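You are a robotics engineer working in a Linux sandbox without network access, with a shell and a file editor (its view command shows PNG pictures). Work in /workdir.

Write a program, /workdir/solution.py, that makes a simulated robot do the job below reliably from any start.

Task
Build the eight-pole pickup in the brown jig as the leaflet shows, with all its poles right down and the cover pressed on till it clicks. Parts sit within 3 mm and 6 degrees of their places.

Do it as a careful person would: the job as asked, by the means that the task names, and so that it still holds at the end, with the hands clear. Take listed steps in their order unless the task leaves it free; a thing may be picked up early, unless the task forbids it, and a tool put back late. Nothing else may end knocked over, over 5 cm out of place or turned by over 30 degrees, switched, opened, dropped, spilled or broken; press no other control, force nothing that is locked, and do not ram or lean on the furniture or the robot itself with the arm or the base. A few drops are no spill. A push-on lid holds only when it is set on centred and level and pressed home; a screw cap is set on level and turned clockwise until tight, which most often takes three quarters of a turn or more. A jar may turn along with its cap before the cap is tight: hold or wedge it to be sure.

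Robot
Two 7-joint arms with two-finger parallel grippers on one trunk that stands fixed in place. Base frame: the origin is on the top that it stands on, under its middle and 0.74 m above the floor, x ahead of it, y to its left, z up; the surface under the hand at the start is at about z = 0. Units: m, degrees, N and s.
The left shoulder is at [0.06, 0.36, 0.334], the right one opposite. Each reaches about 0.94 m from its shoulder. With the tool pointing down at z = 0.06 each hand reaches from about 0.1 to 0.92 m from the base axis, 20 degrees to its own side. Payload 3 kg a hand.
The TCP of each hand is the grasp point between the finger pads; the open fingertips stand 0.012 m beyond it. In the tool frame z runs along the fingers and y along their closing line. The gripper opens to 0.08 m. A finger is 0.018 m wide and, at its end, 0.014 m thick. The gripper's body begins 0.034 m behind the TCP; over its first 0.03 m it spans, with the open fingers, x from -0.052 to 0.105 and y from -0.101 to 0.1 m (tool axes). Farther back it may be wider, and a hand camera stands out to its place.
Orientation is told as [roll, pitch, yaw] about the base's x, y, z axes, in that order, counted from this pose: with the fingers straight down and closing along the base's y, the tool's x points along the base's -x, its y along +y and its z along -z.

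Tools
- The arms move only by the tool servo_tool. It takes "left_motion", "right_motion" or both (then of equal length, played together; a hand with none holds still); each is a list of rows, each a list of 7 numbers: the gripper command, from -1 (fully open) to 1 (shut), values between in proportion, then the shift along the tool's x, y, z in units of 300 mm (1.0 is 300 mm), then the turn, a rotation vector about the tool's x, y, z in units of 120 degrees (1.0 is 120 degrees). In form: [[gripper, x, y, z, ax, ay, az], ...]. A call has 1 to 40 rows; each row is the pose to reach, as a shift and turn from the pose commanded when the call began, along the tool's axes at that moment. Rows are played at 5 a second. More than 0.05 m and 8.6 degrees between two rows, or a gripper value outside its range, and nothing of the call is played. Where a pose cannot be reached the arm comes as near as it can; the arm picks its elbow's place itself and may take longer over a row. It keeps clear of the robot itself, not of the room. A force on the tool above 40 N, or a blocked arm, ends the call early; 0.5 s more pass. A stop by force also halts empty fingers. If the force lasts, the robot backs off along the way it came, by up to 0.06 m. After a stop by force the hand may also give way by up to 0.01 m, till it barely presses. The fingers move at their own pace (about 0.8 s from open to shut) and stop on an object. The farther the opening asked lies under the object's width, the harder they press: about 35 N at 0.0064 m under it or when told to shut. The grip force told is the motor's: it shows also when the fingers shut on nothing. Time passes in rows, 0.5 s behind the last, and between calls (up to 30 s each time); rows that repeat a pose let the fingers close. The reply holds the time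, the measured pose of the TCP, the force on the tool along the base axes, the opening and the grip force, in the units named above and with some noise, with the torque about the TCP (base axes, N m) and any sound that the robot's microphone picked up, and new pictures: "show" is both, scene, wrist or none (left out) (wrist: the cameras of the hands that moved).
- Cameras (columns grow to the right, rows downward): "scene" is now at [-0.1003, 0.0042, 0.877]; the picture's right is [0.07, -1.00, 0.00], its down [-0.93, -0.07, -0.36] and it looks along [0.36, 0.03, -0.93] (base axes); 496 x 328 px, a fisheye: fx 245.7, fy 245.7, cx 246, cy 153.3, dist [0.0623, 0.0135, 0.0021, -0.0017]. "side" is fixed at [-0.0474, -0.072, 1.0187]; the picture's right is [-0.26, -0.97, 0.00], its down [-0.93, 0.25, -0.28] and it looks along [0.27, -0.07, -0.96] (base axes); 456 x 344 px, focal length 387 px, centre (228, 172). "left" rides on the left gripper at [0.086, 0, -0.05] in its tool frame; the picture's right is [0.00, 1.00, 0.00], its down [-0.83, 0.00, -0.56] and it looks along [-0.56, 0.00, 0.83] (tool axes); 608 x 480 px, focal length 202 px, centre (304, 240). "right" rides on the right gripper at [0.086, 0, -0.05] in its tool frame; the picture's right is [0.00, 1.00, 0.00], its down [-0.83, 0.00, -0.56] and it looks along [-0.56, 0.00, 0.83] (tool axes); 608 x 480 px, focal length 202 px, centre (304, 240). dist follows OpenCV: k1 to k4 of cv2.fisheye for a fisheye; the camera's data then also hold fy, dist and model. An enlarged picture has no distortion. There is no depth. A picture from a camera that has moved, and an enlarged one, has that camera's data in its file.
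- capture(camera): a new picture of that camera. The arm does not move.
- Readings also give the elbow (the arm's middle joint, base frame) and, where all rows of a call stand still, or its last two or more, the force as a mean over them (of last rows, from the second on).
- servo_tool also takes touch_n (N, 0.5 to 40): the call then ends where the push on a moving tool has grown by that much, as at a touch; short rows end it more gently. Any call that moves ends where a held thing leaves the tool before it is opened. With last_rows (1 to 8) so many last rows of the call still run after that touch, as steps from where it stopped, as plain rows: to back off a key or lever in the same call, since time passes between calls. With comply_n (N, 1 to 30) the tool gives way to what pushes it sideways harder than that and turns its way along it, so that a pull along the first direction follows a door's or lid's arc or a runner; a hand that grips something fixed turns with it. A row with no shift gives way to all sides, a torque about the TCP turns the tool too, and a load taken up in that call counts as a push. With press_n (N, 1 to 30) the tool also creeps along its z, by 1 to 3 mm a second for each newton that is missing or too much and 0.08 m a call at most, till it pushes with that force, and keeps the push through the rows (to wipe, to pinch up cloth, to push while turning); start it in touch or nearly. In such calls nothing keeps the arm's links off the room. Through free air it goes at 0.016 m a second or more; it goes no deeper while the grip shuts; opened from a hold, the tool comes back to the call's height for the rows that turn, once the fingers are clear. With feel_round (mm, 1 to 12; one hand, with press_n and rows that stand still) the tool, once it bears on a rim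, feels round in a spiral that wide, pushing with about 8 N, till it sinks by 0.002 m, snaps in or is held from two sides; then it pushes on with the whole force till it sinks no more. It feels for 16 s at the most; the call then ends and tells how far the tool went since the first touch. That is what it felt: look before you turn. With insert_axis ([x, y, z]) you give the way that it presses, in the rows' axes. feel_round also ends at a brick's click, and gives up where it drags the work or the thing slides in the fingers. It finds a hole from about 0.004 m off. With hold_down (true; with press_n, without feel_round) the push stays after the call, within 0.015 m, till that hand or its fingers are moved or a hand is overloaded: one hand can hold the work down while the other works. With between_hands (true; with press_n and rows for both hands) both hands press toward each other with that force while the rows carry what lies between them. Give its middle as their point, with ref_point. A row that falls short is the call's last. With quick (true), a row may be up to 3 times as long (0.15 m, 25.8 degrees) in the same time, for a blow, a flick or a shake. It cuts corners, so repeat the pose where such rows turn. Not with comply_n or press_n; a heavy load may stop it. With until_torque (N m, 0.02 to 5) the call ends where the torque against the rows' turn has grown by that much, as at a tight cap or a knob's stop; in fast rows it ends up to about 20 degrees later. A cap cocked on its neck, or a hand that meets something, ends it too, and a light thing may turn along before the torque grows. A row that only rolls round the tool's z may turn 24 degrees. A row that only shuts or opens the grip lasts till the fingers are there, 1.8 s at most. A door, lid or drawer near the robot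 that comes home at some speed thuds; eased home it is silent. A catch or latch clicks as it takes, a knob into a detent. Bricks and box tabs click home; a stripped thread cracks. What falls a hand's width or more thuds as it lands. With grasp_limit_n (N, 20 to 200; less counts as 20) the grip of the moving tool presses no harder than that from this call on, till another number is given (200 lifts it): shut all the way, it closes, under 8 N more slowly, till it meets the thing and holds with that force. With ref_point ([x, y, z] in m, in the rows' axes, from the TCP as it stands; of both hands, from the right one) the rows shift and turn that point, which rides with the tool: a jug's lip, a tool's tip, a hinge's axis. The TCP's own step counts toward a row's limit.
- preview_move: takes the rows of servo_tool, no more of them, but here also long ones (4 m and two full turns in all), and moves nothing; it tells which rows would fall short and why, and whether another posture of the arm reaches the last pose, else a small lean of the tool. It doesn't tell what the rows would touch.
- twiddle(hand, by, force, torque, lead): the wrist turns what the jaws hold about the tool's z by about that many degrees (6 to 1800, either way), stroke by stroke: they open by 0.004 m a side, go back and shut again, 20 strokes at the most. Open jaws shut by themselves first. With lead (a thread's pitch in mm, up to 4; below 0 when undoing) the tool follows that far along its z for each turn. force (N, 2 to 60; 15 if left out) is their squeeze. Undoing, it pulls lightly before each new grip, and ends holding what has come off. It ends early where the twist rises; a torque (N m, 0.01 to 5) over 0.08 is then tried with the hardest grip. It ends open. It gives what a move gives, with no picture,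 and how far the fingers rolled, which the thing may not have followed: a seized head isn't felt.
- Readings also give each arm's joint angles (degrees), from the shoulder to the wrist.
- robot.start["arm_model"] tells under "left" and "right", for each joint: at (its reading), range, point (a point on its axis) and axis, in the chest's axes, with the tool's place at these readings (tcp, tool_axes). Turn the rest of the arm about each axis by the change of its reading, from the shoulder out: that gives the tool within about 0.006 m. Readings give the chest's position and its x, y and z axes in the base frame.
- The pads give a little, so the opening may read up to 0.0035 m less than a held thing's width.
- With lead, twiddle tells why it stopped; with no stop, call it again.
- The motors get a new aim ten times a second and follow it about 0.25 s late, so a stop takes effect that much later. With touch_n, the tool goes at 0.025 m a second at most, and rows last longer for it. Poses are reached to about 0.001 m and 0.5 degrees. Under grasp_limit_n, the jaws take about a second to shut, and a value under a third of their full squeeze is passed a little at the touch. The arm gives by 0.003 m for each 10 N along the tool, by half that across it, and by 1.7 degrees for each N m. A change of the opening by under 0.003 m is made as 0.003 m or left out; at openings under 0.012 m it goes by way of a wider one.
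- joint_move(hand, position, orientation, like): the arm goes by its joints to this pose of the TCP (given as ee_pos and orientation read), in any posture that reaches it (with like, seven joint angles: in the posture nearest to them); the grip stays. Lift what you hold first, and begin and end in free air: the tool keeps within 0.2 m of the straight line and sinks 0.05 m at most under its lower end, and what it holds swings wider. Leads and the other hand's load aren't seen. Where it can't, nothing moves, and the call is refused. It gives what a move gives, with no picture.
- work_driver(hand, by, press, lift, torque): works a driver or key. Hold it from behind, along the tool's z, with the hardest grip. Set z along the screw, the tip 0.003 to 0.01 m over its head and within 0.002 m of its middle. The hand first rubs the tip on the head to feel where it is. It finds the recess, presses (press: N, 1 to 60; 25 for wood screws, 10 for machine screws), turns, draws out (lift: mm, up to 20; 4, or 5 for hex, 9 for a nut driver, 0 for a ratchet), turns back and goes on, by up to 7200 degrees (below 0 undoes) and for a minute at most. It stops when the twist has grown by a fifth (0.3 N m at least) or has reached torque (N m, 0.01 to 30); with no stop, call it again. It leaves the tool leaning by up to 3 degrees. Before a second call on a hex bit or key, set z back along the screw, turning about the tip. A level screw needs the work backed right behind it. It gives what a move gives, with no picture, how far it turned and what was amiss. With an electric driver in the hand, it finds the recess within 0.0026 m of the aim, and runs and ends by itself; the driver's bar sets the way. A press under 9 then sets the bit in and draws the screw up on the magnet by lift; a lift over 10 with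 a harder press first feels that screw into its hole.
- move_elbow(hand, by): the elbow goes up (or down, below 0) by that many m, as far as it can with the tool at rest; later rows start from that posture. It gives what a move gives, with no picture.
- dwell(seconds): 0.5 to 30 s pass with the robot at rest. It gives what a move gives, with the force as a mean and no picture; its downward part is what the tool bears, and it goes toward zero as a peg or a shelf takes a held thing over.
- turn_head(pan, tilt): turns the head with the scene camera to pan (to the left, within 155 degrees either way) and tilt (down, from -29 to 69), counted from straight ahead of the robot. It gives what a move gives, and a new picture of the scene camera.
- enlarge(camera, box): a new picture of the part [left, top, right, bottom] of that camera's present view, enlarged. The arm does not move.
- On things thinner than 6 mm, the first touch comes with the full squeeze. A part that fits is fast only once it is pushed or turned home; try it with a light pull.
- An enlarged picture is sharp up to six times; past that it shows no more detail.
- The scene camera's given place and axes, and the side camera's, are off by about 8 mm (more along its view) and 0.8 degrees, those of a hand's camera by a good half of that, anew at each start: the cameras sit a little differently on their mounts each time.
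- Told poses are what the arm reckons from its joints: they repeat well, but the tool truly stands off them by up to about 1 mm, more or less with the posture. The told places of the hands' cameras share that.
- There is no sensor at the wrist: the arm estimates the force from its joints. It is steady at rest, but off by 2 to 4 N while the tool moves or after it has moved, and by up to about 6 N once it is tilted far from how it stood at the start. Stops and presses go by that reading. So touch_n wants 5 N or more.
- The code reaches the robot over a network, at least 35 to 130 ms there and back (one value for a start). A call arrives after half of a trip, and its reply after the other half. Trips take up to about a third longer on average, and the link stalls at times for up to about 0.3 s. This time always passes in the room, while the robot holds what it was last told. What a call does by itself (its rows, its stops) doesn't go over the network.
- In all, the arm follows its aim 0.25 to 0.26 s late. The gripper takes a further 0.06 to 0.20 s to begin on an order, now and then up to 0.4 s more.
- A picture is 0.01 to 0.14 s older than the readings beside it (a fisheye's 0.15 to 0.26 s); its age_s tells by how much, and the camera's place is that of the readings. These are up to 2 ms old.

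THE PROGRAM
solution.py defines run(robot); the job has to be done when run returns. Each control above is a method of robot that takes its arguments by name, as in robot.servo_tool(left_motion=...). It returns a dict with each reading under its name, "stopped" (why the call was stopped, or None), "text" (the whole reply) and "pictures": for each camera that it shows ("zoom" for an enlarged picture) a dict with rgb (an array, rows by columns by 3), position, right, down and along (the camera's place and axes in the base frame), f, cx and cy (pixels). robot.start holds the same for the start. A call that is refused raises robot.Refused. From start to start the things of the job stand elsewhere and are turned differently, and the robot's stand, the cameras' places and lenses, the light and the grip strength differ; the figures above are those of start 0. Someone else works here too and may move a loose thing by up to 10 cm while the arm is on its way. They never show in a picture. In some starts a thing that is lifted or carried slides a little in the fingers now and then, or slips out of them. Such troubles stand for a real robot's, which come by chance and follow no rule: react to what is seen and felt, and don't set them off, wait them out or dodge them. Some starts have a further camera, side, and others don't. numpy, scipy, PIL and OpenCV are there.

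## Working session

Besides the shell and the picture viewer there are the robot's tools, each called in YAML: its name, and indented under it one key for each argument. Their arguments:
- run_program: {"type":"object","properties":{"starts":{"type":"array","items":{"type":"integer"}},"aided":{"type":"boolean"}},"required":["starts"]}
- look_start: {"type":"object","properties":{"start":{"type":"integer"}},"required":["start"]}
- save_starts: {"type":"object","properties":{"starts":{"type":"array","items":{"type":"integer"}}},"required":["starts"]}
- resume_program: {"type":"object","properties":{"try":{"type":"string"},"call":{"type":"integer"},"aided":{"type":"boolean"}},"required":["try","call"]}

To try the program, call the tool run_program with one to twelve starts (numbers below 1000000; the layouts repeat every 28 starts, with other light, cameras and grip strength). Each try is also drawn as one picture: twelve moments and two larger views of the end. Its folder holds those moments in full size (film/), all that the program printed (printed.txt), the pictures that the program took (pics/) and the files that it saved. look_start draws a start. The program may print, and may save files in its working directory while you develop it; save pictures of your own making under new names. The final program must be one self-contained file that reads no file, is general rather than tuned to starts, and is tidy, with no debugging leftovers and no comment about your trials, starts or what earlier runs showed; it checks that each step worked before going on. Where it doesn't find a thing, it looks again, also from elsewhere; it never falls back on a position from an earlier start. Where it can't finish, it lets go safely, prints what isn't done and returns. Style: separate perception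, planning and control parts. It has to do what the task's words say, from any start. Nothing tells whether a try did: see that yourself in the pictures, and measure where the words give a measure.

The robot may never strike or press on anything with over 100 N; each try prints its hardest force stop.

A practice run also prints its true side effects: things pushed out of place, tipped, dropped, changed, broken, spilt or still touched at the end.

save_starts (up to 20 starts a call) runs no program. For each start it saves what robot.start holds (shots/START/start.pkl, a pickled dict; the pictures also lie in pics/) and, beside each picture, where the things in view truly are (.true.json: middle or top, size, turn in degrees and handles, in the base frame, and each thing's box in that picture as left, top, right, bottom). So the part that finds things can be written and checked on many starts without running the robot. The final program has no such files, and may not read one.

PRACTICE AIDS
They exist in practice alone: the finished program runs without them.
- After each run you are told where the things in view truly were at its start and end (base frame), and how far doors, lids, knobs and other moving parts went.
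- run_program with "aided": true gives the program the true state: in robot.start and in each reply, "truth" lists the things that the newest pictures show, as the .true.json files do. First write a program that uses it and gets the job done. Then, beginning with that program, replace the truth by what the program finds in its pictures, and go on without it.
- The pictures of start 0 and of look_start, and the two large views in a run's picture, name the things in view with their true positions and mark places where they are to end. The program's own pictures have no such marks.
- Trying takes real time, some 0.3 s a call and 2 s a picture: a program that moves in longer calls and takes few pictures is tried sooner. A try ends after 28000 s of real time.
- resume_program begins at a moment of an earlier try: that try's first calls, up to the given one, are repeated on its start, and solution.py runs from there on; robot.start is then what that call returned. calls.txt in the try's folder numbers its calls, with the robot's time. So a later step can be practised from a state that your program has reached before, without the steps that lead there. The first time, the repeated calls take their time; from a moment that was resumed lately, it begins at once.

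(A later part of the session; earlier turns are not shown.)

```bash
cd /workdir; wc -l src/*.py; cat mk.sh; cat src/10_geometry.py src/20_parts.py
```

```text
   234 src/10_geometry.py
   194 src/20_parts.py
   167 src/30_vision.py
   380 src/40_survey.py
    79 src/45_inspection.py
    85 src/50_kinematics.py
   492 src/60_planning.py
   177 src/70_control.py
    97 src/75_pilot.py
   280 src/80_task.py
  2185 total
#!/bin/bash
# lib.py = all sections; solution.py = lib + optional extra file
cd /workdir; cat src/[0-9]*.py > lib.py
if [ -n "$1" ]; then cat lib.py "$@" > solution.py; fi
"""Builds the eight-pole pickup in its jig.

Lengths are in mm and angles in degrees; a pose is a 4 x 4 matrix. The file has
five parts: geometry, perception, planning, control and the task itself.
"""
import functools
import itertools
from dataclasses import dataclass

import cv2
import numpy as np
from scipy import ndimage
from scipy.spatial import ConvexHull
from scipy.spatial.transform import Rotation

# =============================================================================
# Geometry
# =============================================================================

HANDS = ("left", "right")
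UP = np.array([0.0, 0.0, 1.0])
POINTING_DOWN = np.diag([-1.0, 1.0, -1.0])
CORNERS = ((1, 1), (-1, 1), (-1, -1), (1, -1))


def frame(rotation, position):
    pose = np.eye(4)
    pose[:3, :3], pose[:3, 3] = rotation, position
    return pose


def motion(x=0.0, y=0.0, z=0.0, rx=0.0, ry=0.0, rz=0.0):
    """The pose that a shift and a rotation vector lead to."""
    return frame(cv2.Rodrigues(np.radians([rx, ry, rz], dtype=float))[0], (x, y, z))


def motion_of(pose):
    """The six numbers that motion() turns into this pose."""
    return np.r_[pose[:3, 3], Rotation.from_matrix(pose[:3, :3]).as_rotvec(degrees=True)]


def inverse(pose):
    return frame(pose[:3, :3].T, -pose[:3, :3].T @ pose[:3, 3])


def transform(pose, points):
    return np.asarray(points, float) @ pose[:3, :3].T + pose[:3, 3]


def shifted(pose, shift):
    """The pose moved along the base axes."""
    return frame(pose[:3, :3], pose[:3, 3] + shift)


def yaw_of(pose):
    return np.degrees(np.arctan2(pose[1, 0], pose[0, 0]))


def tilt_of(pose):
    return np.degrees(np.arccos(np.clip(abs(pose[2, 2]), 0, 1)))


def flattened(pose, z=None):
    """The level pose with the same place and yaw."""
    return motion(pose[0, 3], pose[1, 3], pose[2, 3] if z is None else z, rz=yaw_of(pose))


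def raised(pose, height):
    return shifted(pose, height * UP)


def tool_pose(x, y, z, yaw=0.0, pitch=0.0, roll=0.0):
    """A tool that points down; a pitch above zero leans the hand away from its camera's side."""
    return motion(x, y, z, rz=yaw) @ motion(ry=pitch) @ motion(rx=roll) @ frame(POINTING_DOWN, (0, 0, 0))


def station_of(tool):
    """The six numbers that tool_pose() turns into this pose."""
    x, y, z = (tool[:3, :3] @ POINTING_DOWN).T
    return np.r_[tool[:3, 3], np.degrees(np.arctan2((x[1], -x[2], y[2]), (x[0], np.hypot(*x[:2]), z[2])))]


def wrapped(angle):
    return (angle + 180) % 360 - 180


def gap_between(a, b):
    """Distance and angle from one pose to another."""
    step = motion_of(inverse(a) @ b)
    return np.linalg.norm(step[:3]), np.linalg.norm(step[3:])


def blend(a, b, share):
    return a @ motion(*(share * motion_of(inverse(a) @ b)))


def unit(vectors):
    vectors = np.asarray(vectors, float)
    return vectors / np.maximum(np.linalg.norm(vectors, axis=-1, keepdims=True), 1e-9)


def rectangle(half_x, half_y, x=0.0, y=0.0, radius=0.0, pieces=5):
    """Corner points of a rectangle, anticlockwise, with rounded corners if asked."""
    turns = np.linspace(0, np.pi / 2, pieces + 1) if radius else np.zeros(1)
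    return np.vstack([np.c_[x + sx * (half_x - radius) + radius * np.cos(turns + k * np.pi / 2),
                            y + sy * (half_y - radius) + radius * np.sin(turns + k * np.pi / 2)]
                      for k, (sx, sy) in enumerate(CORNERS)])


def ring(radius, x=0.0, y=0.0, pieces=16):
    turns = np.arange(pieces) * 2 * np.pi / pieces
    return np.c_[x + radius * np.cos(turns), y + radius * np.sin(turns)]


def distance_to_segment(points, start, end):
    share = ((points - start) @ (end - start) / np.sum((end - start) ** 2)).clip(0, 1)
    return np.linalg.norm(points - start - share[..., None] * (end - start), axis=-1)


class Solid:
    """A convex body, kept as its corners and the planes that bound it."""

    def __init__(self, corners, normals=None):
        self.corners = np.asarray(corners, float)
        if normals is None:
            normals = np.unique(ConvexHull(self.corners).equations[:, :3].round(5), axis=0)
        self.normals, self.offsets = normals, (self.corners @ normals.T).max(axis=0)
        self.low, self.high = self.corners.min(axis=0), self.corners.max(axis=0)

    @classmethod
    def prism(cls, outline, foot, top):
        return cls([(*corner, z) for corner in outline for z in (foot, top)])

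    @classmethod
    def box(cls, xs, ys, zs):
        return cls(list(itertools.product(xs, ys, zs)), np.vstack([np.eye(3), -np.eye(3)]))

    def placed(self, pose):
        return Solid(transform(pose, self.corners), self.normals @ pose[:3, :3].T)

    def swept(self, shift):
        """The room that the body takes up on a straight move."""
        sides = np.cross(self.normals, shift)
        sides = unit(sides[np.linalg.norm(sides, axis=1) > 1e-3])
        return Solid(np.vstack([self.corners, self.corners + shift]), np.vstack([self.normals, sides, -sides]))

    def distance(self, points):
        """A lower bound of the distance to each point; below zero inside."""
        return (points @ self.normals.T - self.offsets).max(axis=-1)

    def separation(self, other):
        """A lower bound of the distance to another body; below zero if they may overlap."""
        return max(((other.corners @ self.normals.T).min(axis=0) - self.offsets).max(),
                   ((self.corners @ other.normals.T).min(axis=0) - other.offsets).max())

    def may_hide(self, points, eye):
        """False if one of its planes has the eye and all the points well outside."""
        return (np.minimum((points @ self.normals.T).min(axis=0), self.normals @ eye) - self.offsets).max() < 1

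    def hides(self, points, eye, margin):
        """Whether the body, grown by the margin, lies between each point and the eye."""
        height = points @ self.normals.T - self.offsets - margin
        slope = (eye - points) @ self.normals.T
        slope[np.abs(slope) < 1e-9] = 1e-9
        crossing = -height / slope
        enter = np.where(slope < 0, crossing, 0.0).max(axis=1).clip(0.0)
        leave = np.where(slope > 0, crossing, 1.0).min(axis=1).clip(None, 1.0)
        return enter < leave


class Shape:
    """What a thing looks like: its edges, its upright rods and the solids that hide them."""

    def __init__(self, name, size, spacing=2.0):
        self.name, self.size, self.spacing = name, np.array(size, float), spacing
        self.hull = Solid.prism(rectangle(size[0] / 2, size[1] / 2), 0, size[2])
        self.points, self.tangents = np.zeros((0, 3)), np.zeros((0, 3))
        self.solids, self.rods = [], []

    def as_in(self, view):
        """The shape as it was when this view was taken."""
        return self

    def add_line(self, start, end):
        start, end = np.array(start, float), np.array(end, float)
        count = max(1, round(np.linalg.norm(end - start) / self.spacing))
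        shares = (np.arange(count)[:, None] + 0.5) / count
        self.points = np.vstack([self.points, start + shares * (end - start)])
        self.tangents = np.vstack([self.tangents, np.tile(unit(end - start), (count, 1))])

    def add_loop(self, outline, z):
        for start, end in zip(outline, np.roll(outline, -1, axis=0)):
            self.add_line((*start, z), (*end, z))

    def add_circle(self, radius, x, y, z, count=16):
        spokes = ring(1.0, pieces=count)
        self.points = np.vstack([self.points, np.c_[(x, y) + radius * spokes, np.full(count, z)]])
        self.tangents = np.vstack([self.tangents, np.c_[-spokes[:, 1], spokes[:, 0], np.zeros(count)]])

    def add_block(self, outline, foot, top, edges=("top",)):
        self.solids.append(Solid.prism(outline, foot, top))
        if "top" in edges:
            self.add_loop(outline, top)
        if "foot" in edges:
            self.add_loop(outline, foot)
        if "sides" in edges:
            for corner in outline:
                self.add_line((*corner, foot), (*corner, top))

    def add_rod(self, radius, x, y, foot, top):
        self.rods.append((radius, x, y, foot, top))
        self.solids.append(Solid.prism(ring(radius, x, y, 12), foot, top))

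    def edges_seen_from(self, eye):
        """Edge points and tangents, with the flanks that the rods show to this eye."""
        points, tangents = [self.points], [self.tangents]
        for radius, x, y, foot, top in self.rods:
            heights = np.linspace(foot, top, round((top - foot) / self.spacing) + 2)[1:-1]
            toward = eye[:2] - (x, y)
            bearing = np.arctan2(toward[1], toward[0])
            spread = np.arccos(min(1.0, radius / max(np.linalg.norm(toward), 1e-6)))
            for turn in (bearing - spread, bearing + spread):
                flank = (x + radius * np.cos(turn), y + radius * np.sin(turn))
                points.append(np.c_[np.tile(flank, (len(heights), 1)), heights])
                tangents.append(np.tile(UP, (len(heights), 1)))
        return np.vstack(points), np.vstack(tangents)

    def resting(self, rx=0.0, ry=0.0):
        """The pose in which it touches the bench when tilted so, with its middle over the origin."""
        pose = motion(ry=ry) @ motion(rx=rx) @ motion(z=-self.size[2] / 2)
        return raised(pose, -self.hull.placed(pose).low[2])

    def solids_at(self, pose):
        return [solid.placed(pose) for solid in self.solids]


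# ----------------------------------------------------------------------------- the things of the job
# Each shape has its origin in the middle of its foot, x along its length and z up.

JIG_TOP = 14.0
HOLE_PLACES = (-28.5, -9.5, 9.5, 28.5)
ROW_PLACES = (-11.8, 11.8)


def jig_shape():
    shape = Shape("jig", (138, 79, 18))
    shape.add_block(rectangle(68.8, 39.5), 0, JIG_TOP, edges=())
    shape.add_loop(rectangle(68.8, 39.5), JIG_TOP - 0.3)
    for side in (-1, 1):
        shape.add_block(rectangle(2.83, 30.07, side * 48.85), JIG_TOP, 16.85, edges=("top", "foot"))
    for sx, sy in CORNERS:
        shape.add_block(rectangle(14.92, 2.76, sx * 31.1, sy * 27.31), JIG_TOP, 16.85, edges=("top", "foot"))
        shape.add_block(ring(3.2, sx * 61.1, sy * 30.0, 8), JIG_TOP, 18.0, edges=())
        shape.add_circle(5.17, sx * 61.1, sy * 30.0, 15.15)
    return shape


def baseplate_shape():
    shape = Shape("baseplate", (89.6, 46.6, 18))
    shape.add_block(rectangle(44.75, 23.35), 0, 2.2, edges=("top", "foot"))
    for side in (-1, 1):
        shape.add_block(rectangle(44.8, 2.52, 0, side * 20.75), 2.2, 8.0, edges=("top", "sides"))
        shape.add_block(rectangle(1.35, 5.8, side * 35.3), 2.2, 6.9)
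    for sx, sy in CORNERS:
        shape.add_rod(1.5, sx * 40.25, sy * 11.8, 2.2, 15.0)
        shape.add_block(rectangle(1.93, 1.08, sx * 19.0, sy * 7.8), 2.2, 6.05)
    return shape


def magnet_shape():
    shape = Shape("magnet", (65.6, 11.8, 6), spacing=1.5)
    shape.add_block(rectangle(32.75, 5.87), 0, 5.95, edges=("top", "foot", "sides"))
    return shape


def coil_shape():
    shape = Shape("coil", (89, 22.5, 12))
    flange = rectangle(44.5, 11.25, radius=9.0)
    shape.add_block(flange, 0, 1.05, edges=("top", "foot"))
    shape.add_block(flange, 10.95, 12.0, edges=("top", "foot"))
    shape.add_block(rectangle(37, 10.3, radius=9.0, pieces=3), 1.05, 10.95, edges=())
    for x in HOLE_PLACES:
        shape.add_circle(5.17, x, 0, 12.0)
    for side in (-1, 1):
        shape.add_circle(2.12, side * 40.27, 0, 12.0, count=10)
    shape.hull = Solid.prism(rectangle(44.5, 11.25, radius=9.0, pieces=2), 0, 12)
    return shape


@functools.lru_cache(maxsize=None)
def coil_face(filled):
    """The top of a built coil, with the heads of the poles in these holes."""
    shape = Shape("coil", COIL.size, spacing=3.0)
    shape.add_loop(rectangle(44.5, 11.25, radius=9.0), 12.0)
    for x in HOLE_PLACES:
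        if x in filled:
            shape.add_circle(3.98, x, 0, 18.2, count=14)
        else:
            shape.add_circle(5.17, x, 0, 12.0, count=40)
    for side in (-1, 1):
        shape.add_circle(2.12, side * 40.27, 0, 12.0, count=20)
    return shape


def pole_head():
    """What shows of a pole in its seat."""
    shape = Shape("pole", (9.5, 9.5, 24), spacing=0.8)
    shape.add_rod(4.75, 0, 0, 19.0, 22.8)
    shape.add_circle(3.98, 0, 0, 24.0, count=36)
    return shape


def pole_shape():
    shape = Shape("pole", (9.5, 9.5, 24), spacing=2.4)
    shape.add_rod(4.75, 0, 0, 1.2, 22.8)
    shape.add_circle(3.98, 0, 0, 24.0, count=40)
    shape.add_circle(4.75, 0, 0, 1.2, count=36)
    shape.hull = Solid.prism(ring(4.75, pieces=12), 0, 24)
    return shape


def fallen_pole_shape():
    """What shows of a pole that lies or leans."""
    shape = Shape("pole", (9.5, 9.5, 24), spacing=1.0)
    shape.add_rod(4.75, 0, 0, 1.2, 22.8)
    shape.hull = POLE.hull
    shape.solids = [Solid([(*point, z) for radius, z in ((3.98, 0), (4.75, 1.2), (4.75, 22.8), (3.98, 24))
                           for point in ring(radius)])]
    for z in (0.0, 24.0):
        shape.add_circle(3.98, 0, 0, z, count=30)
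    return shape


def cover_shape():
    shape = Shape("cover", (94.6, 51.4, 16))
    shape.add_block(rectangle(47.3, 25.65, radius=3.2, pieces=2), 0, 15.5, edges=("foot",))
    shape.add_loop(rectangle(46.75, 25.2, radius=2.6, pieces=2), 16.0)
    for x, y in itertools.product(HOLE_PLACES, ROW_PLACES):
        shape.add_circle(5.7, x, y, 16.0)
    return shape


def rack_shape():
    shape = Shape("rack", (130.6, 61.8, 7.5))
    shape.add_block(rectangle(65.3, 30.9), 0, 7.4, edges=("top", "foot"))
    for x, y in itertools.product((-48.35, -16.1, 16.1, 48.35), (-16.1, 16.1)):
        shape.add_circle(5.44, x, y, 7.4)
    return shape


def box_shape(length, width, height):
    shape = Shape("box", (length, width, height))
    shape.add_block(rectangle(length / 2, width / 2), 0, height, edges=("top", "foot", "sides"))
    return shape


def leaflet_shape():
    """A card that stands like a tent, with its printed face towards -x."""
    shape = Shape("leaflet", (193, 420, 265), spacing=12.0)
    shape.hull = Solid([(x, y, z) for y in (-210, 210) for x, z in ((-96.5, 0), (0, 265), (96.5, 0))])
    shape.solids.append(shape.hull)
    shape.add_line((-96.5, -210, 0), (-96.5, 210, 0))
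    for y in (-210, 210):
        shape.add_line((-96.5, y, 0), (0, y, 265))
    return shape


JIG, BASEPLATE, MAGNET = jig_shape(), baseplate_shape(), magnet_shape()
COIL, POLE, COVER = coil_shape(), pole_shape(), cover_shape()
POLE_HEAD, FALLEN_POLE = pole_head(), fallen_pole_shape()
RACK, LEAFLET = rack_shape(), leaflet_shape()
BOXES = (box_shape(90, 52, 36), box_shape(100, 50, 34))

PARTS = ((BASEPLATE, 1), (MAGNET, 1), (COIL, 2), (POLE, 8), (COVER, 1))
LYING_POLE = POLE.resting(ry=90)


# ----------------------------------------------------------------------------- the hand, in the tool frame

WIDE_OPEN = 80.0
FINGERTIP = 12.0
CAMERA_MOUNT = frame(np.array([[0, 1, 0], unit([-0.8265, 0, -0.563]), unit([-0.563, 0, 0.8265])]).T, (86, 0, -50))

# Edges of one finger that face the camera; y counts from the face of its pad.
FINGER_EDGES = (((8.84, 9.40, 9.61), (9.10, 9.33, -5.62)), ((8.69, 14.30, 9.47), (8.87, 14.35, -5.80)),
                ((8.13, 0.19, 10.17), (8.17, 9.20, 10.33)), ((10.51, 7.95, -5.97), (-8.69, 7.97, -5.95)),
                ((-8.84, 0.44, -5.28), (-8.71, 8.18, -5.56)), ((9.30, 15.85, -6.64), (10.36, 25.65, -23.13)),
                ((-8.79, 7.87, -5.79), (-9.92, 15.38, -18.81)), ((10.47, 25.14, -23.26), (10.44, 25.21, -35.26)))

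FINGER_SOLIDS = (
    Solid.box((-9, 9), (0, 14.4), (-6, FINGERTIP - 0.5)),
    Solid([(sx * x, y, z) for sx in (-1, 1) for x, y, z in
           ((9.5, 8, -6), (9.5, 15.9, -6), (10.5, 25.7, -23), (10.5, 25.7, -35), (10.5, 12, -35))]))

BODY_SOLIDS = (
    Solid([(sx * x, sy * y, z) for sx, sy in CORNERS for x, y, z in ((20, 102, -34), (31, 104, -90), (31, 104, -112))]),
    Solid([(x, sy * 20, z) for sy in (-1, 1) for x, z in ((70, -42), (106, -46), (112, -85), (20, -112), (20, -80))]),
    Solid.box((-55, -15), (-20, 20), (-82, -42)),
    Solid.prism(ring(46, pieces=8), -262, -112),
    Solid.prism(ring(88, pieces=8), -157, -118))

ARM_COLUMNS = [Solid.prism(ring(88, 60, y), 0, 340) for y in (-360, 360)]


@functools.lru_cache(maxsize=64)
def finger_solids(opening):
    return [solid.placed(motion(y=side * opening / 2, rz=90 - 90 * side))
            for side in (-1, 1) for solid in FINGER_SOLIDS]


def hand_solids(opening):
    return [*finger_solids(opening), *BODY_SOLIDS]


class Fingers:
    """The edges of both fingers, at the opening that each view was taken with."""

    @staticmethod
    @functools.lru_cache(maxsize=8)
    def at(opening):
        shape = Shape("fingers", (18, opening + 50, 45), spacing=0.8)
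        for side, edge in itertools.product((-1, 1), np.array(FINGER_EDGES)):
            start, end = (edge + (0, opening / 2, 0)) * (1, side, 1)
            shape.add_line(start + 0.08 * (end - start), end + 0.08 * (start - end))
        return shape

    def as_in(self, view):
        return self.at(view.opening)
```

```bash
cd /workdir; cat src/30_vision.py
```

```text
# =============================================================================
# Perception: pictures and edge fitting
# =============================================================================

class View:
    """A picture with the pose of the camera that took it."""

    def __init__(self, picture, pose, screens=(), opening=80.0):
        self.rgb = np.ascontiguousarray(picture["rgb"])
        self.focal = float(picture["f"])
        self.centre = np.array([picture["cx"], picture["cy"]], float) - 0.5
        self.pose, self.screens, self.opening = pose, list(screens), opening
        self._light, self._fields = None, {}

    @property
    def eye(self):
        return self.pose[:3, 3]

    def project(self, points):
        local = (points - self.eye) @ self.pose[:3, :3]
        return self.centre + self.focal * local[..., :2] / np.maximum(local[..., 2:], 1e-3)

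    def holds(self, pixels, border=4.0):
        rows, columns = self.rgb.shape[:2]
        return ((pixels >= border) & (pixels <= (columns - 1 - border, rows - 1 - border))).all(axis=-1)

    def sees(self, points, screens=()):
        """Which points lie in the picture and are hidden neither by the hand nor by the screens."""
        seen = self.holds(self.project(points))
        if not seen.any():
            return seen
        for solid, margin in [*((solid, 0.8) for solid in self.screens), *((solid, -0.15) for solid in screens)]:
            if seen.any() and solid.may_hide(points, self.eye):
                seen[seen] = ~solid.hides(points[seen], self.eye, margin)
        return seen

    def grain_at(self, point):
        """Millimetres to a pixel at this point."""
        return max((point - self.eye) @ self.pose[:3, 2], 1.0) / self.focal

    @property
    def light(self):
        """The smoothed picture in linear light, where blur does not shift an edge."""
        if self._light is None:
            self._light = cv2.GaussianBlur((self.rgb.astype(np.float32) / 128) ** 2.2, (0, 0), 0.8)
        return self._light

    def field(self, blur):
        """Edge directions as doubled angles, of length near one on any clear edge."""
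        blur = round(2 * max(blur, 0.5)) / 2
        if blur not in self._fields:
            self._fields[blur] = cv2.GaussianBlur(edge_field(self.rgb), (0, 0), blur)
        return self._fields[blur]


def edge_field(rgb, faint=1.8):
    smooth = cv2.GaussianBlur(rgb.astype(np.float32), (0, 0), 0.9)
    dx, dy = (cv2.Sobel(smooth, -1, *order, scale=1 / 8) for order in ((1, 0), (0, 1)))
    doubled = np.dstack([(dx * dx - dy * dy).mean(axis=2), (2 * dx * dy).mean(axis=2)])
    strength = np.hypot(doubled[..., 0], doubled[..., 1])
    ridge = strength / (cv2.dilate(strength, np.ones((5, 5))) + 1e-6)
    return doubled * (ridge / (strength + faint ** 2))[..., None]


def sample(image, pixels, method=cv2.INTER_LINEAR):
    pixels = pixels.astype(np.float32)
    return cv2.remap(image, pixels[..., 0], pixels[..., 1], method, borderMode=cv2.BORDER_REPLICATE)


class Outline:
    """The edge points of a posed shape that one view shows, and how they move with the pose."""

    def __init__(self, view, shape, pose, screens=()):
        local, tangents = shape.edges_seen_from(transform(inverse(pose), view.eye))
        points = transform(pose, local)
        seen = view.sees(points, [*shape.solids_at(pose), *screens])
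        self.view, self.index, self.points = view, np.flatnonzero(seen), points[seen]
        self.pixels = view.project(self.points)
        self.along = unit(view.project(self.points + 0.05 * tangents[seen] @ pose[:3, :3].T) - self.pixels)
        self.across = self.along[:, ::-1] * (-1, 1)
        axes = pose[:3, :3].T
        speeds = np.concatenate([np.broadcast_to(axes, (len(self.points), 3, 3)),
                                 np.radians(np.cross(axes, (self.points - pose[:3, 3])[:, None]))], axis=1)
        self.flow = (view.project(self.points[:, None] + 0.01 * speeds) - self.pixels[:, None]).swapaxes(1, 2) / 0.01

    def scores(self, steps, blur):
        """Summed agreement with the picture's edges, for each small motion of the shape."""
        shifts = (self.flow.reshape(-1, 6) @ steps.T).reshape(len(self.pixels), 2, -1).transpose(0, 2, 1)
        values = sample(self.view.field(blur), self.pixels[:, None] + shifts)
        nx, ny = self.across.T
        return (nx * nx - ny * ny) @ values[..., 0] + (2 * nx * ny) @ values[..., 1]

    def offsets(self, reach, faint=1.2):
        """How far across each point the likeliest edge lies, in pixels, and how clear it is (0 to 1)."""
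        steps = np.arange(-reach - 1.5, reach + 1.6, 0.5)
        line = self.pixels[:, None] + steps[None, :, None] * self.across[:, None]
        profile = sum(sample(self.view.light, line + side * self.along[:, None], cv2.INTER_CUBIC)
                      for side in (-1.5, 0.0, 1.5)) / 3
        slope = np.sqrt(((profile[:, 2:] - profile[:, :-2]) ** 2).mean(axis=2))
        level = ndimage.uniform_filter1d(profile.mean(axis=2), 7, axis=1, mode="nearest")[:, 2:-2]
        before, here, after = slope[:, :-2], slope[:, 1:-1], slope[:, 2:]
        contrast = 58 * here / (level.clip(0) + 0.02) ** 0.545
        clarity = np.where((here >= before) & (here > after), contrast ** 2 / (contrast ** 2 + 9 * faint ** 2), 0.0)
        places = steps[2:-2] + 0.25 * (before - after) / np.minimum(before - 2 * here + after, -1e-9)
        merit = np.where(clarity > 0, clarity * np.exp(-0.5 * (places.clip(-99, 99) / (0.6 * reach)) ** 2), 0.0)
        best = (np.arange(len(merit)), merit.argmax(axis=1))
        return np.where(clarity[best] > 0, places[best], 0.0), clarity[best]


@dataclass
class Fit:
    pose: np.ndarray
    support: float = 0.0
    count: int = 0
    spread: np.ndarray = None


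def outlines_of(shape, pose, views, screens):
    outlines = [Outline(view, shape.as_in(view), pose, screens) for view in views]
    return [outline for outline in outlines if len(outline.pixels) >= 6]


def search(shape, pose, views, span, screens=(), keep=3):
    """The best few poses on a grid round this one; span is its half size in the shape's own axes."""
    outlines = outlines_of(shape, pose, views, screens)
    if not outlines:
        return []
    speed = np.sqrt(np.mean(np.vstack([(outline.flow ** 2).sum(axis=1) for outline in outlines]), axis=0))
    travel, blur = np.asarray(span, float) * speed, 1.0
    while np.prod(2 * np.floor(travel / (1.5 * blur) + 0.5) + 1) > 12000:
        blur += 0.5
    axes = [np.linspace(-half, half, 2 * count + 1) if count else np.zeros(1)
            for half, count in zip(span, np.floor(travel / (1.5 * blur) + 0.5).astype(int))]
    steps = np.stack(np.meshgrid(*axes, indexing="ij"), axis=-1)
    scores = sum(outline.scores(steps.reshape(-1, 6), blur) for outline in outlines).reshape(steps.shape[:-1])
    peaks = np.argwhere(scores == ndimage.maximum_filter(scores, 3, mode="nearest"))
    peaks = sorted(map(tuple, peaks), key=lambda peak: -scores[peak])[:keep]
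    return [pose @ motion(*steps[peak]) for peak in peaks]


def refine(shape, pose, views, anchor, leeway, screens=()):
    """Draws the shape onto the edges near it; leeway says how far it may stray from the anchor."""
    stiffness = np.diag(1 / np.maximum(leeway, 1e-3) ** 2)
    for reach, tolerance in ((4.0, 2.0), (3.0, 1.0), (2.0, 0.6), (2.0, 0.5)):
        outlines = outlines_of(shape, pose, views, screens)
        if not outlines:
            return Fit(pose)
        slopes = np.vstack([np.einsum("ni,nij->nj", outline.across, outline.flow) for outline in outlines])
        offsets, clarity = np.hstack([outline.offsets(reach) for outline in outlines])
        astray, step = motion_of(inverse(anchor) @ pose), np.zeros(6)
        for _ in range(4):
            weights = clarity / (1 + ((offsets - slopes @ step) / tolerance) ** 2)
            normal = (slopes.T * weights) @ slopes + stiffness
            step = np.linalg.solve(normal, slopes.T @ (weights * offsets) - stiffness @ astray)
        pose = pose @ motion(*step)
    support = np.mean(clarity * np.exp(-0.5 * ((offsets - slopes @ step) / 0.7) ** 2))
    return Fit(pose, float(support), len(offsets), np.sqrt(np.diag(np.linalg.inv(normal))))


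def locate(shape, guess, views, span, leeway=None, screens=()):
    """The pose near the guess that explains the pictures best."""
    leeway = np.asarray(span if leeway is None else leeway, float)
    starts = [guess, *search(shape, guess, views, span, screens)]
    fits = [refine(shape, start, views, guess, leeway, screens) for start in starts]
    return max(fits, key=lambda fit: fit.support * np.sqrt(fit.count))
```

```bash
cd /workdir; cat src/40_survey.py
```

```text
# ----------------------------------------------------------------------------- finding things on the bench

WORK_AREA = ((50, -700), (510, 50))
GUITAR_HEIGHT, GUITAR_FITTINGS = 45.0, 72.0
HIGHEST_HEAP = 64.0
HEADINGS = 12


@dataclass(eq=False)
class Thing:
    shape: Shape
    pose: np.ndarray
    support: float = 1.0
    mate: "Thing" = None

    @property
    def place(self):
        return transform(self.pose, (0, 0, self.shape.size[2] / 2))

    @property
    def has_fallen(self):
        """Whether it rests otherwise than on its foot on the bench."""
        return tilt_of(self.pose) > 2.5 or self.pose[2, 3] > 2

    @property
    def hull(self):
        return self.shape.hull.placed(self.pose)

    @property
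    def solids(self):
        return self.shape.solids_at(self.pose)


def joined(tiles):
    """Rows of adjoining pictures as one, with their exposures evened out."""
    def matched(tile, edge, neighbour):
        return tile * np.median((neighbour + 1) / (edge + 1), axis=0)

    rows = []
    for row in tiles:
        strip = row[0].astype(np.float32)
        for tile in row[1:]:
            strip = np.hstack([strip, matched(tile, tile[:, :2].mean(axis=1), strip[:, -2:].mean(axis=1))])
        rows.append(matched(strip, strip[:2].mean(axis=0), rows[-1][-2:].mean(axis=0)) if rows else strip)
    return np.vstack(rows).clip(0, 255).astype(np.uint8)


class TopView:
    """A stretch of the bench as the given views show it from above, at any height."""

    def __init__(self, views, low, high, step=1.0):
        self.views, self.low, self.step = views, np.array(low, float), step
        self.cells = tuple(np.ceil((np.array(high) - low) / step).astype(int))
        self._fields = {}

    def points(self, z, stride=1):
        xs, ys = (self.low[k] + self.step * np.arange(0, self.cells[k], stride) for k in (0, 1))
        return np.stack(np.broadcast_arrays(xs[:, None], ys[None, :], float(z)), axis=-1)

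    def picture(self, view, z, fineness=1):
        """The view's colours on this plane."""
        step = self.step / fineness
        corner = self.low - (self.step - step) / 2
        plane = np.array([[0, step, corner[0]], [step, 0, corner[1]], [0, 0, z]]) - np.outer(view.eye, (0, 0, 1))
        lens = np.array([[view.focal, 0, view.centre[0]], [0, view.focal, view.centre[1]], [0, 0, 1]])
        return cv2.warpPerspective(view.rgb, lens @ view.pose[:3, :3].T @ plane,
                                   (self.cells[1] * fineness, self.cells[0] * fineness),
                                   flags=cv2.INTER_LINEAR | cv2.WARP_INVERSE_MAP, borderMode=cv2.BORDER_REPLICATE)

    def shown(self, view, z):
        points = self.points(z, 4)
        seen = view.sees(points.reshape(-1, 3)).reshape(points.shape[:2])
        return np.kron(ndimage.minimum_filter(seen, 2), np.ones((4, 4), bool))[:self.cells[0], :self.cells[1]]

    def field(self, z):
        """Edge directions on this plane, as complex doubled angles, averaged over the views."""
        if z not in self._fields:
            total, count = np.zeros((*self.cells, 2), np.float32), np.zeros(self.cells, np.float32)
            for view in self.views:
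                shown = self.shown(view, z)
                field = cv2.resize(edge_field(self.picture(view, z, 2)), self.cells[::-1], interpolation=cv2.INTER_AREA)
                total += field * shown[..., None]
                count += shown
            self._fields[z] = (total[..., 0] - 1j * total[..., 1]) / -np.maximum(count, min(2, len(self.views)))
        return self._fields[z]

    def relief(self, solids):
        """The height of the tallest of these solids over each cell."""
        heights = np.zeros(self.cells, np.float32)
        for solid in sorted(solids, key=lambda solid: solid.high[2]):
            cells = ((solid.corners[:, 1::-1] - self.low[::-1]) / self.step).round().astype(np.int32)
            cv2.fillConvexPoly(heights, cv2.convexHull(cells), float(solid.high[2]))
        return heights

    def edge_volume(self, levels, relief, border):
        """How well an edge of each heading fits at these levels, where they are over the relief."""
        volume = np.zeros((HEADINGS, len(levels), *np.add(self.cells, 2 * border)), np.int16)
        headings = np.exp(-2j * np.pi * np.arange(HEADINGS) / HEADINGS)[:, None, None]
        for k, z in enumerate(self.step * levels):
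            field = ndimage.gaussian_filter(self.field(z), 0.8) * (z > relief + 2)
            volume[:, k, border:-border, border:-border] = 150 * (field * headings).real
        return volume

    def likely_poses(self, shape, rests, rise, count, solids):
        """Where the shape's edges match best: resting in one of these ways, at any yaw and up to so high."""
        stencils = [stencil for rest in rests for stencil in stencils_of(shape, rest, self.step, 60 if rise else 160)]
        cells, relief = np.vstack([stencil[1] for stencil in stencils]), self.relief(solids)
        bottom, top = cells[:, 2].min(), min(cells[:, 2].max() + int(rise / self.step), int(HIGHEST_HEAP / self.step))
        border = np.abs(cells[:, :2]).max()
        volume = self.edge_volume(np.arange(bottom, top + 1), relief, border)
        best, choice = np.zeros(self.cells), np.zeros((2, *self.cells), int)
        for index, (pose, cells, headings) in enumerate(stencils):
            lifts = np.arange(min(top - cells[:, 2].max(), int(rise / self.step)) + 1)
            score = np.zeros((len(lifts), *self.cells), np.int16)
            for (x, y, z), heading in zip(cells + (border, border, -bottom), headings) if len(lifts) else ():
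                score += volume[heading, z:z + len(lifts), x:x + self.cells[0], y:y + self.cells[1]]
            score *= relief < Thing(shape, pose).place[2] + self.step * lifts[:, None, None]
            better = score.max(axis=0, initial=0) / len(cells) > best
            if better.any():
                best[better] = score[:, better].max(axis=0) / len(cells)
                choice[0, better], choice[1, better] = index, score[:, better].argmax(axis=0)
        return [shifted(stencils[choice[0][peak]][0], self.step * np.r_[peak, choice[1][peak]] + (*self.low, 0))
                for peak in peaks_of(best, int(9 / self.step), count)]


def peaks_of(scores, size, count):
    peaks = np.argwhere((scores == ndimage.maximum_filter(scores, size)) & (scores > 0))
    return sorted(map(tuple, peaks), key=lambda peak: -scores[peak])[:count]


def stencils_of(shape, rest, step, most):
    """For each yaw: the shape's pose, the cells of the edges that it shows from above, and their headings."""
    eye = np.array([1.0, 1.0, 5000.0])
    local, tangents = shape.edges_seen_from(transform(inverse(rest), eye))
    points, tangents = transform(rest, local), tangents @ rest[:3, :3].T
    seen = (np.abs(tangents[:, 2]) < 0.9) & ((local[:, 2] > 0.3 * local[:, 2].max()) | (shape is FALLEN_POLE))
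    for solid in shape.solids_at(rest):
        seen &= ~solid.hides(points, eye, -0.15)
    chosen = np.flatnonzero(seen)[np.linspace(0, seen.sum() - 1, min(seen.sum(), most)).astype(int)]
    points, headings = points[chosen], np.degrees(np.arctan2(tangents[chosen, 1], tangents[chosen, 0]))
    radius, sweep = np.hypot(*points[:, :2].T).max(), 360 if shape is FALLEN_POLE else 180
    for yaw in np.linspace(0, sweep, int(np.radians(sweep) * radius / 2 / step) if radius > 6 else 1, endpoint=False):
        turn = motion(rz=yaw)
        yield (turn @ rest, (transform(turn, points) / step).round().astype(int),
               ((headings + yaw + 90) * HEADINGS / 180).round().astype(int) % HEADINGS)


def on_table(pose, shift, turn, height=0.5):
    """Span or leeway, in a resting thing's own axes, for a shift and a turn on the table."""
    upright = np.abs(pose[2, :3])
    return np.r_[shift + (height - shift) * upright, 0.02 + turn * upright]


def near(things, pose, shape):
    """The hulls of those things that may hide a shape at this pose."""
    hulls = (thing.hull for thing in things)
    return [hull for hull in hulls if hull.distance(pose[:3, 3]) < 50 + shape.size[0] / 2]


def find_upright(top, shape, count, things=(), obstacles=()):
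    """The likeliest things of this shape that stand on the bench."""
    turn = 0.0 if shape is POLE else 3.0
    for guess in top.likely_poses(shape, [np.eye(4)], 0, count, [*(thing.hull for thing in things), *obstacles]):
        fit = locate(shape, guess, top.views, on_table(guess, 1.5 * top.step, turn / 2, 0), on_table(guess, 2, turn),
                     near(things, guess, shape))
        yield Thing(shape, flattened(fit.pose, 0.0), fit.support * min(1.0, fit.count / len(shape.points)))


def find_fallen(top, shape, count, things, obstacles):
    """The likeliest parts of this shape that lie or lean on other things."""
    looks, swings = FALLEN_POLE if shape is POLE else shape, np.degrees(2.5 * top.step / shape.size[:2])
    if shape is POLE:
        rests = [POLE.resting(ry=lean) for lean in (0, 22, 45, 67)]
    else:
        rests = [shape.resting(rx, ry) for rx in swings[1] * np.arange(-2, 3) for ry in swings[0] * np.arange(-4, 5)
                 if np.hypot(rx, ry) < 42]
    solids = [solid for thing in things for solid in thing.solids]
    for guess in top.likely_poses(looks, rests, 42, count, [*solids, *obstacles]):
        fit = Fit(guess)
        for share in (1.0, 0.4):
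            turns = (14, 14, 0.02) if shape is POLE else (min(swings[1], 25) * 0.6, swings[0] * 0.6, 3)
            span = np.r_[np.full(3, top.step), turns]
            screens = [solid for thing in things if near([thing], guess, shape) for solid in thing.solids]
            fit = locate(looks, fit.pose, top.views, share * span, 2 * span, screens)
        yield Thing(shape, fit.pose, fit.support * min(1.0, fit.count / len(looks.points)))


def bar_kernel(heading, along, across):
    """Averages over the cells whose distances along and across this heading lie within the given bounds."""
    points = np.moveaxis(np.mgrid[-20:21, -20:21], 0, -1) @ motion(rz=heading)[:2, :2]
    low, high = np.array([along, across]).T
    kernel = (np.minimum(np.abs(points) - low, high - np.abs(points)) + 0.5).clip(0, 1).prod(axis=-1)
    return np.float32(kernel / kernel.sum())


def find_lying_poles(top, count, things, obstacles):
    """Poles that lie on the bench or on a thing: they are greyer than the bench and have a bright streak."""
    points = top.points(0)
    ground = ndimage.grey_opening(top.relief([solid for thing in things for solid in thing.solids]), 7)
    points[..., 2] = ground + 6.5
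    shown = [top.shown(view, 7) for view in top.views]
    shares = np.float32(shown / np.maximum(np.sum(shown, axis=0), 2))
    colours = [np.log(sample(cv2.GaussianBlur(np.float32(view.rgb), (0, 0), 0.9), view.project(points)) + 12)
               for view in top.views]
    greyness = sum(share * (colour[..., 2] - colour[..., 0]) for share, colour in zip(shares, colours))
    headings, scores = np.arange(0, 180, 10), []
    for heading in headings:
        flanks, streak = 3 * motion(rz=heading)[1::-1, 1], 0
        for share, colour in zip(shares, colours):
            blue = np.ascontiguousarray(colour[..., 2])
            beside = (cv2.warpAffine(blue, np.c_[np.eye(2), side * flanks], blue.shape[::-1], borderMode=cv2.BORDER_REPLICATE)
                      for side in (-1, 1))
            ridge = (2 * (blue - np.maximum(*beside))).clip(0, 1)
            streak += share * cv2.dilate(ridge, np.uint8(bar_kernel(heading, (-1, 0.1), (-1, 2.1))[17:24, 17:24] > 0))
        inside = bar_kernel(heading, (-1, 11), (-1, 3.5))
        around = (bar_kernel(heading, (-1, 11), (6, 9)) + bar_kernel(heading, (13.5, 17), (-1, 3.5))) / 2
        line = bar_kernel(heading, (-1, 10.5), (-1, 1.5)) - bar_kernel(heading, (14.5, 19), (-1, 1.5))
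        scores.append(cv2.filter2D(streak, -1, line) + 1.2 * cv2.filter2D(greyness, -1, inside - around).clip(None, 0.25))
    shiny = [thing.hull for thing in things if thing.shape in BOXES or thing.shape is BASEPLATE and ground.max() < 33]
    best = np.max(scores, axis=0) * ~ndimage.binary_dilation(top.relief([*shiny, *obstacles]) > 0, iterations=4)
    for peak in peaks_of(best, 11, count):
        guess = motion(*points[peak][:2], ground[peak], rz=headings[np.argmax(scores, axis=0)[peak]]) @ LYING_POLE
        fit = locate(FALLEN_POLE, guess, top.views, (0, 5, 4, 20, 0, 0), (1.5 if ground[peak] else 0.3, 5, 4, 20, 0.02, 0.02))
        yield Thing(POLE, fit.pose if fit.support > 0.3 else guess, best[peak] / 2)


def paleness(view):
    """From 0 where the picture has the colour of the bench to 1 where it has that of paper."""
    colours = np.log(cv2.GaussianBlur(view.rgb, (0, 0), 0.8).astype(np.float32) + 8)
    warmth = colours[..., 0] - colours[..., 2]
    bench = view.project(np.array(list(itertools.product(range(150, 400, 10), range(-420, -200, 10), [0.0]))))
    return ((np.median(sample(warmth, bench[None])) - warmth) / 0.25).clip(0, 1)


def find_leaflets(views):
    """The standing cards beyond the work: pale faces with straight edges."""
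    margin = np.array([(-93, y, 9.0) for y in range(-200, 201, 20)])
    beside = np.array([(-96.5 + 0.364 * z, y, z) for y in (-222, 222) for z in range(10, 80, 10)])
    papers = [paleness(view) for view in views]

    def merit(places, yaw):
        total = 0
        for view, paper in zip(views, papers):
            def pixels_of(points):
                return view.project(places[:, None] + transform(motion(rz=yaw), points))

            pixels = pixels_of(LEAFLET.points[::2])
            du, dv = unit(pixels_of(LEAFLET.points[::2] + LEAFLET.tangents[::2]) - pixels).transpose(2, 0, 1)
            values = sample(view.field(1.5), pixels) * view.holds(pixels)[..., None]
            total -= (values[..., 0] * (du * du - dv * dv) + values[..., 1] * 2 * du * dv).sum(axis=1)
            for points, sign in ((margin, 1), (beside, -1)):
                pixels = pixels_of(points)
                total += sign * ((sample(paper, pixels) - 0.5) * view.holds(pixels)).sum(axis=1)
        return total

    xs, ys, yaws = np.arange(440, 700, 6.0), np.arange(-1000, 300, 8.0), np.arange(-12, 13, 2.0)
    places = np.array(list(itertools.product(xs, ys, [0.0])))
    scores = np.array([merit(places, yaw) for yaw in yaws])
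    best = scores.max(axis=0).reshape(len(xs), len(ys))
    peaks = np.flatnonzero(best == ndimage.maximum_filter(best, 5))
    fits = []
    for peak in sorted(peaks, key=lambda peak: -best.flat[peak])[:20]:
        guess = motion(*places[peak], rz=yaws[scores[:, peak].argmax()])
        fits.append(locate(LEAFLET, guess, views, (6, 30, 0, 0, 0, 1.5), (6, 20, 0.5, 0.02, 0.02, 2)))
    leaflets = []
    for fit in sorted(fits, key=lambda fit: -fit.support * merit(fit.pose[None, :3, 3], yaw_of(fit.pose))[0]):
        leaflet = Thing(LEAFLET, fit.pose, fit.support)
        if fit.support > 0.38 and all(leaflet.hull.separation(other.hull) > -5 for other in leaflets):
            leaflets.append(leaflet)
    return leaflets


def find_guitar(views):
    """Solids round the teal guitar body and round the fittings that stand on it."""
    top = TopView(views, (40, -400), (560, 400), 2.0)
    votes, seen = np.zeros(top.cells), np.zeros(top.cells)
    for view in views:
        colours = np.log(top.picture(view, GUITAR_HEIGHT).astype(np.float32) + 8)
        redness, shown = colours[..., 0] - colours[..., 1], top.shown(view, GUITAR_HEIGHT)
        votes += shown & (redness < np.percentile(redness[shown], 70) - 0.45)
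        seen += shown
    labels, count = ndimage.label(ndimage.binary_opening(votes >= np.maximum(0.5 * seen, 1), iterations=2))
    if not count:
        return []
    body = labels == 1 + np.argmax(np.bincount(labels.ravel())[1:])
    places = top.points(0)[ndimage.binary_dilation(body, iterations=5)][:, :2].astype(np.float32)
    regions = [(np.abs(places[:, 0] - x) <= 18, GUITAR_HEIGHT) for x in range(40, 580, 32)]
    regions.append((places[:, 1] > places[:, 1].min() + 140, GUITAR_FITTINGS))
    outlines = [(cv2.approxPolyDP(cv2.convexHull(places[region]), 1.5, True)[:, 0], height)
                for region, height in regions if region.sum() > 20]
    return [Solid.prism(outline, 0, height) for outline, height in outlines if len(outline) > 2]


class Bench:
    """Where the things on the bench were last seen."""

    def __init__(self):
        self.jig, self.built, self.loose = None, [], []
        self.fixtures, self.leaflets, self.guitar = [], [], []
        self.doubted = []

    @property
    def things(self):
        return [self.jig, *self.built, *self.loose, *self.fixtures]

    def area(self, reach):
        """The corners of the bench to so far on either side of the jig."""
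        return (50, self.jig.pose[1, 3] - reach), (435 + reach / 3, self.jig.pose[1, 3] + reach)

    def missing(self, shape):
        return dict(PARTS)[shape] - sum(thing.shape is shape for thing in self.built + self.loose)

    def screens(self, thing):
        """The solids near a thing that may hide it."""
        hull = thing.hull
        others = [other for other in self.things if other is not thing and other.hull.separation(hull) < 45]
        return [solid for other in others for solid in other.solids]

    def looks_of(self, thing):
        """The shape by which a thing is found best as it now stands."""
        if thing.shape is not COIL or thing not in self.built:
            return thing.shape
        places = [transform(inverse(thing.pose), pole.place)[0] for pole in self.built if pole.mate is thing]
        return coil_face(tuple(x for x in HOLE_PLACES if any(abs(x - place) < 5 for place in places)))

    def near_hand(self, tool, opening, thing):
        """The other things that the hand comes close to."""
        solids = [solid.placed(tool) for solid in hand_solids(opening)]
        return [other for other in (self.jig, *self.loose, *self.fixtures)
                if other is not thing and min(solid.separation(other.hull) for solid in solids) < 5]

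    def move(self, thing, pose):
        """Gives a thing a new pose; what is built on it goes along."""
        change, thing.pose = pose @ inverse(thing.pose), pose
        for other in self.built:
            if other.mate is thing:
                self.move(other, change @ other.pose)

    def find_jig(self, views):
        if self.jig and locate(JIG, self.jig.pose, views, (2, 2, 0, 0, 0, 0), None, self.screens(self.jig)).support > 0.25:
            return True
        for jig in find(TopView(views, *WORK_AREA, 2.0), JIG, [], least=0.28):
            self.jig = self.jig or jig
            self.move(self.jig, min((jig.pose, jig.pose @ motion(rz=180)), key=lambda pose: gap_between(pose, self.jig.pose)[1]))
            return True
        return False

    def read_survey(self, close_views, wide_views):
        """Finds everything anew; False if the jig does not show."""
        if not self.find_jig(close_views):
            return False
        self.loose, self.fixtures = [], []
        self.align(close_views)
        top = TopView(close_views, *self.area(450), 2.0)
        for shape in (RACK, *BOXES):
            self.fixtures += find(top, shape, self.things, least=0.33)
        self.leaflets, self.guitar = find_leaflets(wide_views), find_guitar(wide_views)
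        for reach, strictness in ((260, 1.0), (380, 1.0), (260, 0.75)):
            self.find_missing(close_views, *self.area(reach), strictness)
        return True

    def align(self, views):
        """Shifts each view so that all agree on the jig."""
        for view in views:
            fit = locate(JIG, self.jig.pose, [view], (2, 2, 0, 0, 0, 0), (2, 2, 0.01, 0.01, 0.01, 0.01),
                         [thing.hull for thing in self.built])
            if fit.support > 0.3:
                view.pose = shifted(view.pose, self.jig.pose[:3, 3] - fit.pose[:3, 3])

    def find_missing(self, views, low, high, strictness):
        coarse, fine = TopView(views, low, high, 2.0), TopView(views, low, high, 1.0)
        obstacles = [*(leaflet.hull for leaflet in self.leaflets), *self.guitar]
        for shape, least in ((COVER, 0.4), (BASEPLATE, 0.4), (COIL, 0.4), (MAGNET, 0.45), (POLE, 0.32)):
            for rest in RESTS.get(shape, [np.eye(4)]):
                if self.missing(shape):
                    top = fine if shape.size[1] < 15 else coarse
                    self.loose += find(top, shape, self.things, obstacles, self.missing(shape), rest,
                                       strictness * least, self.doubted)
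```

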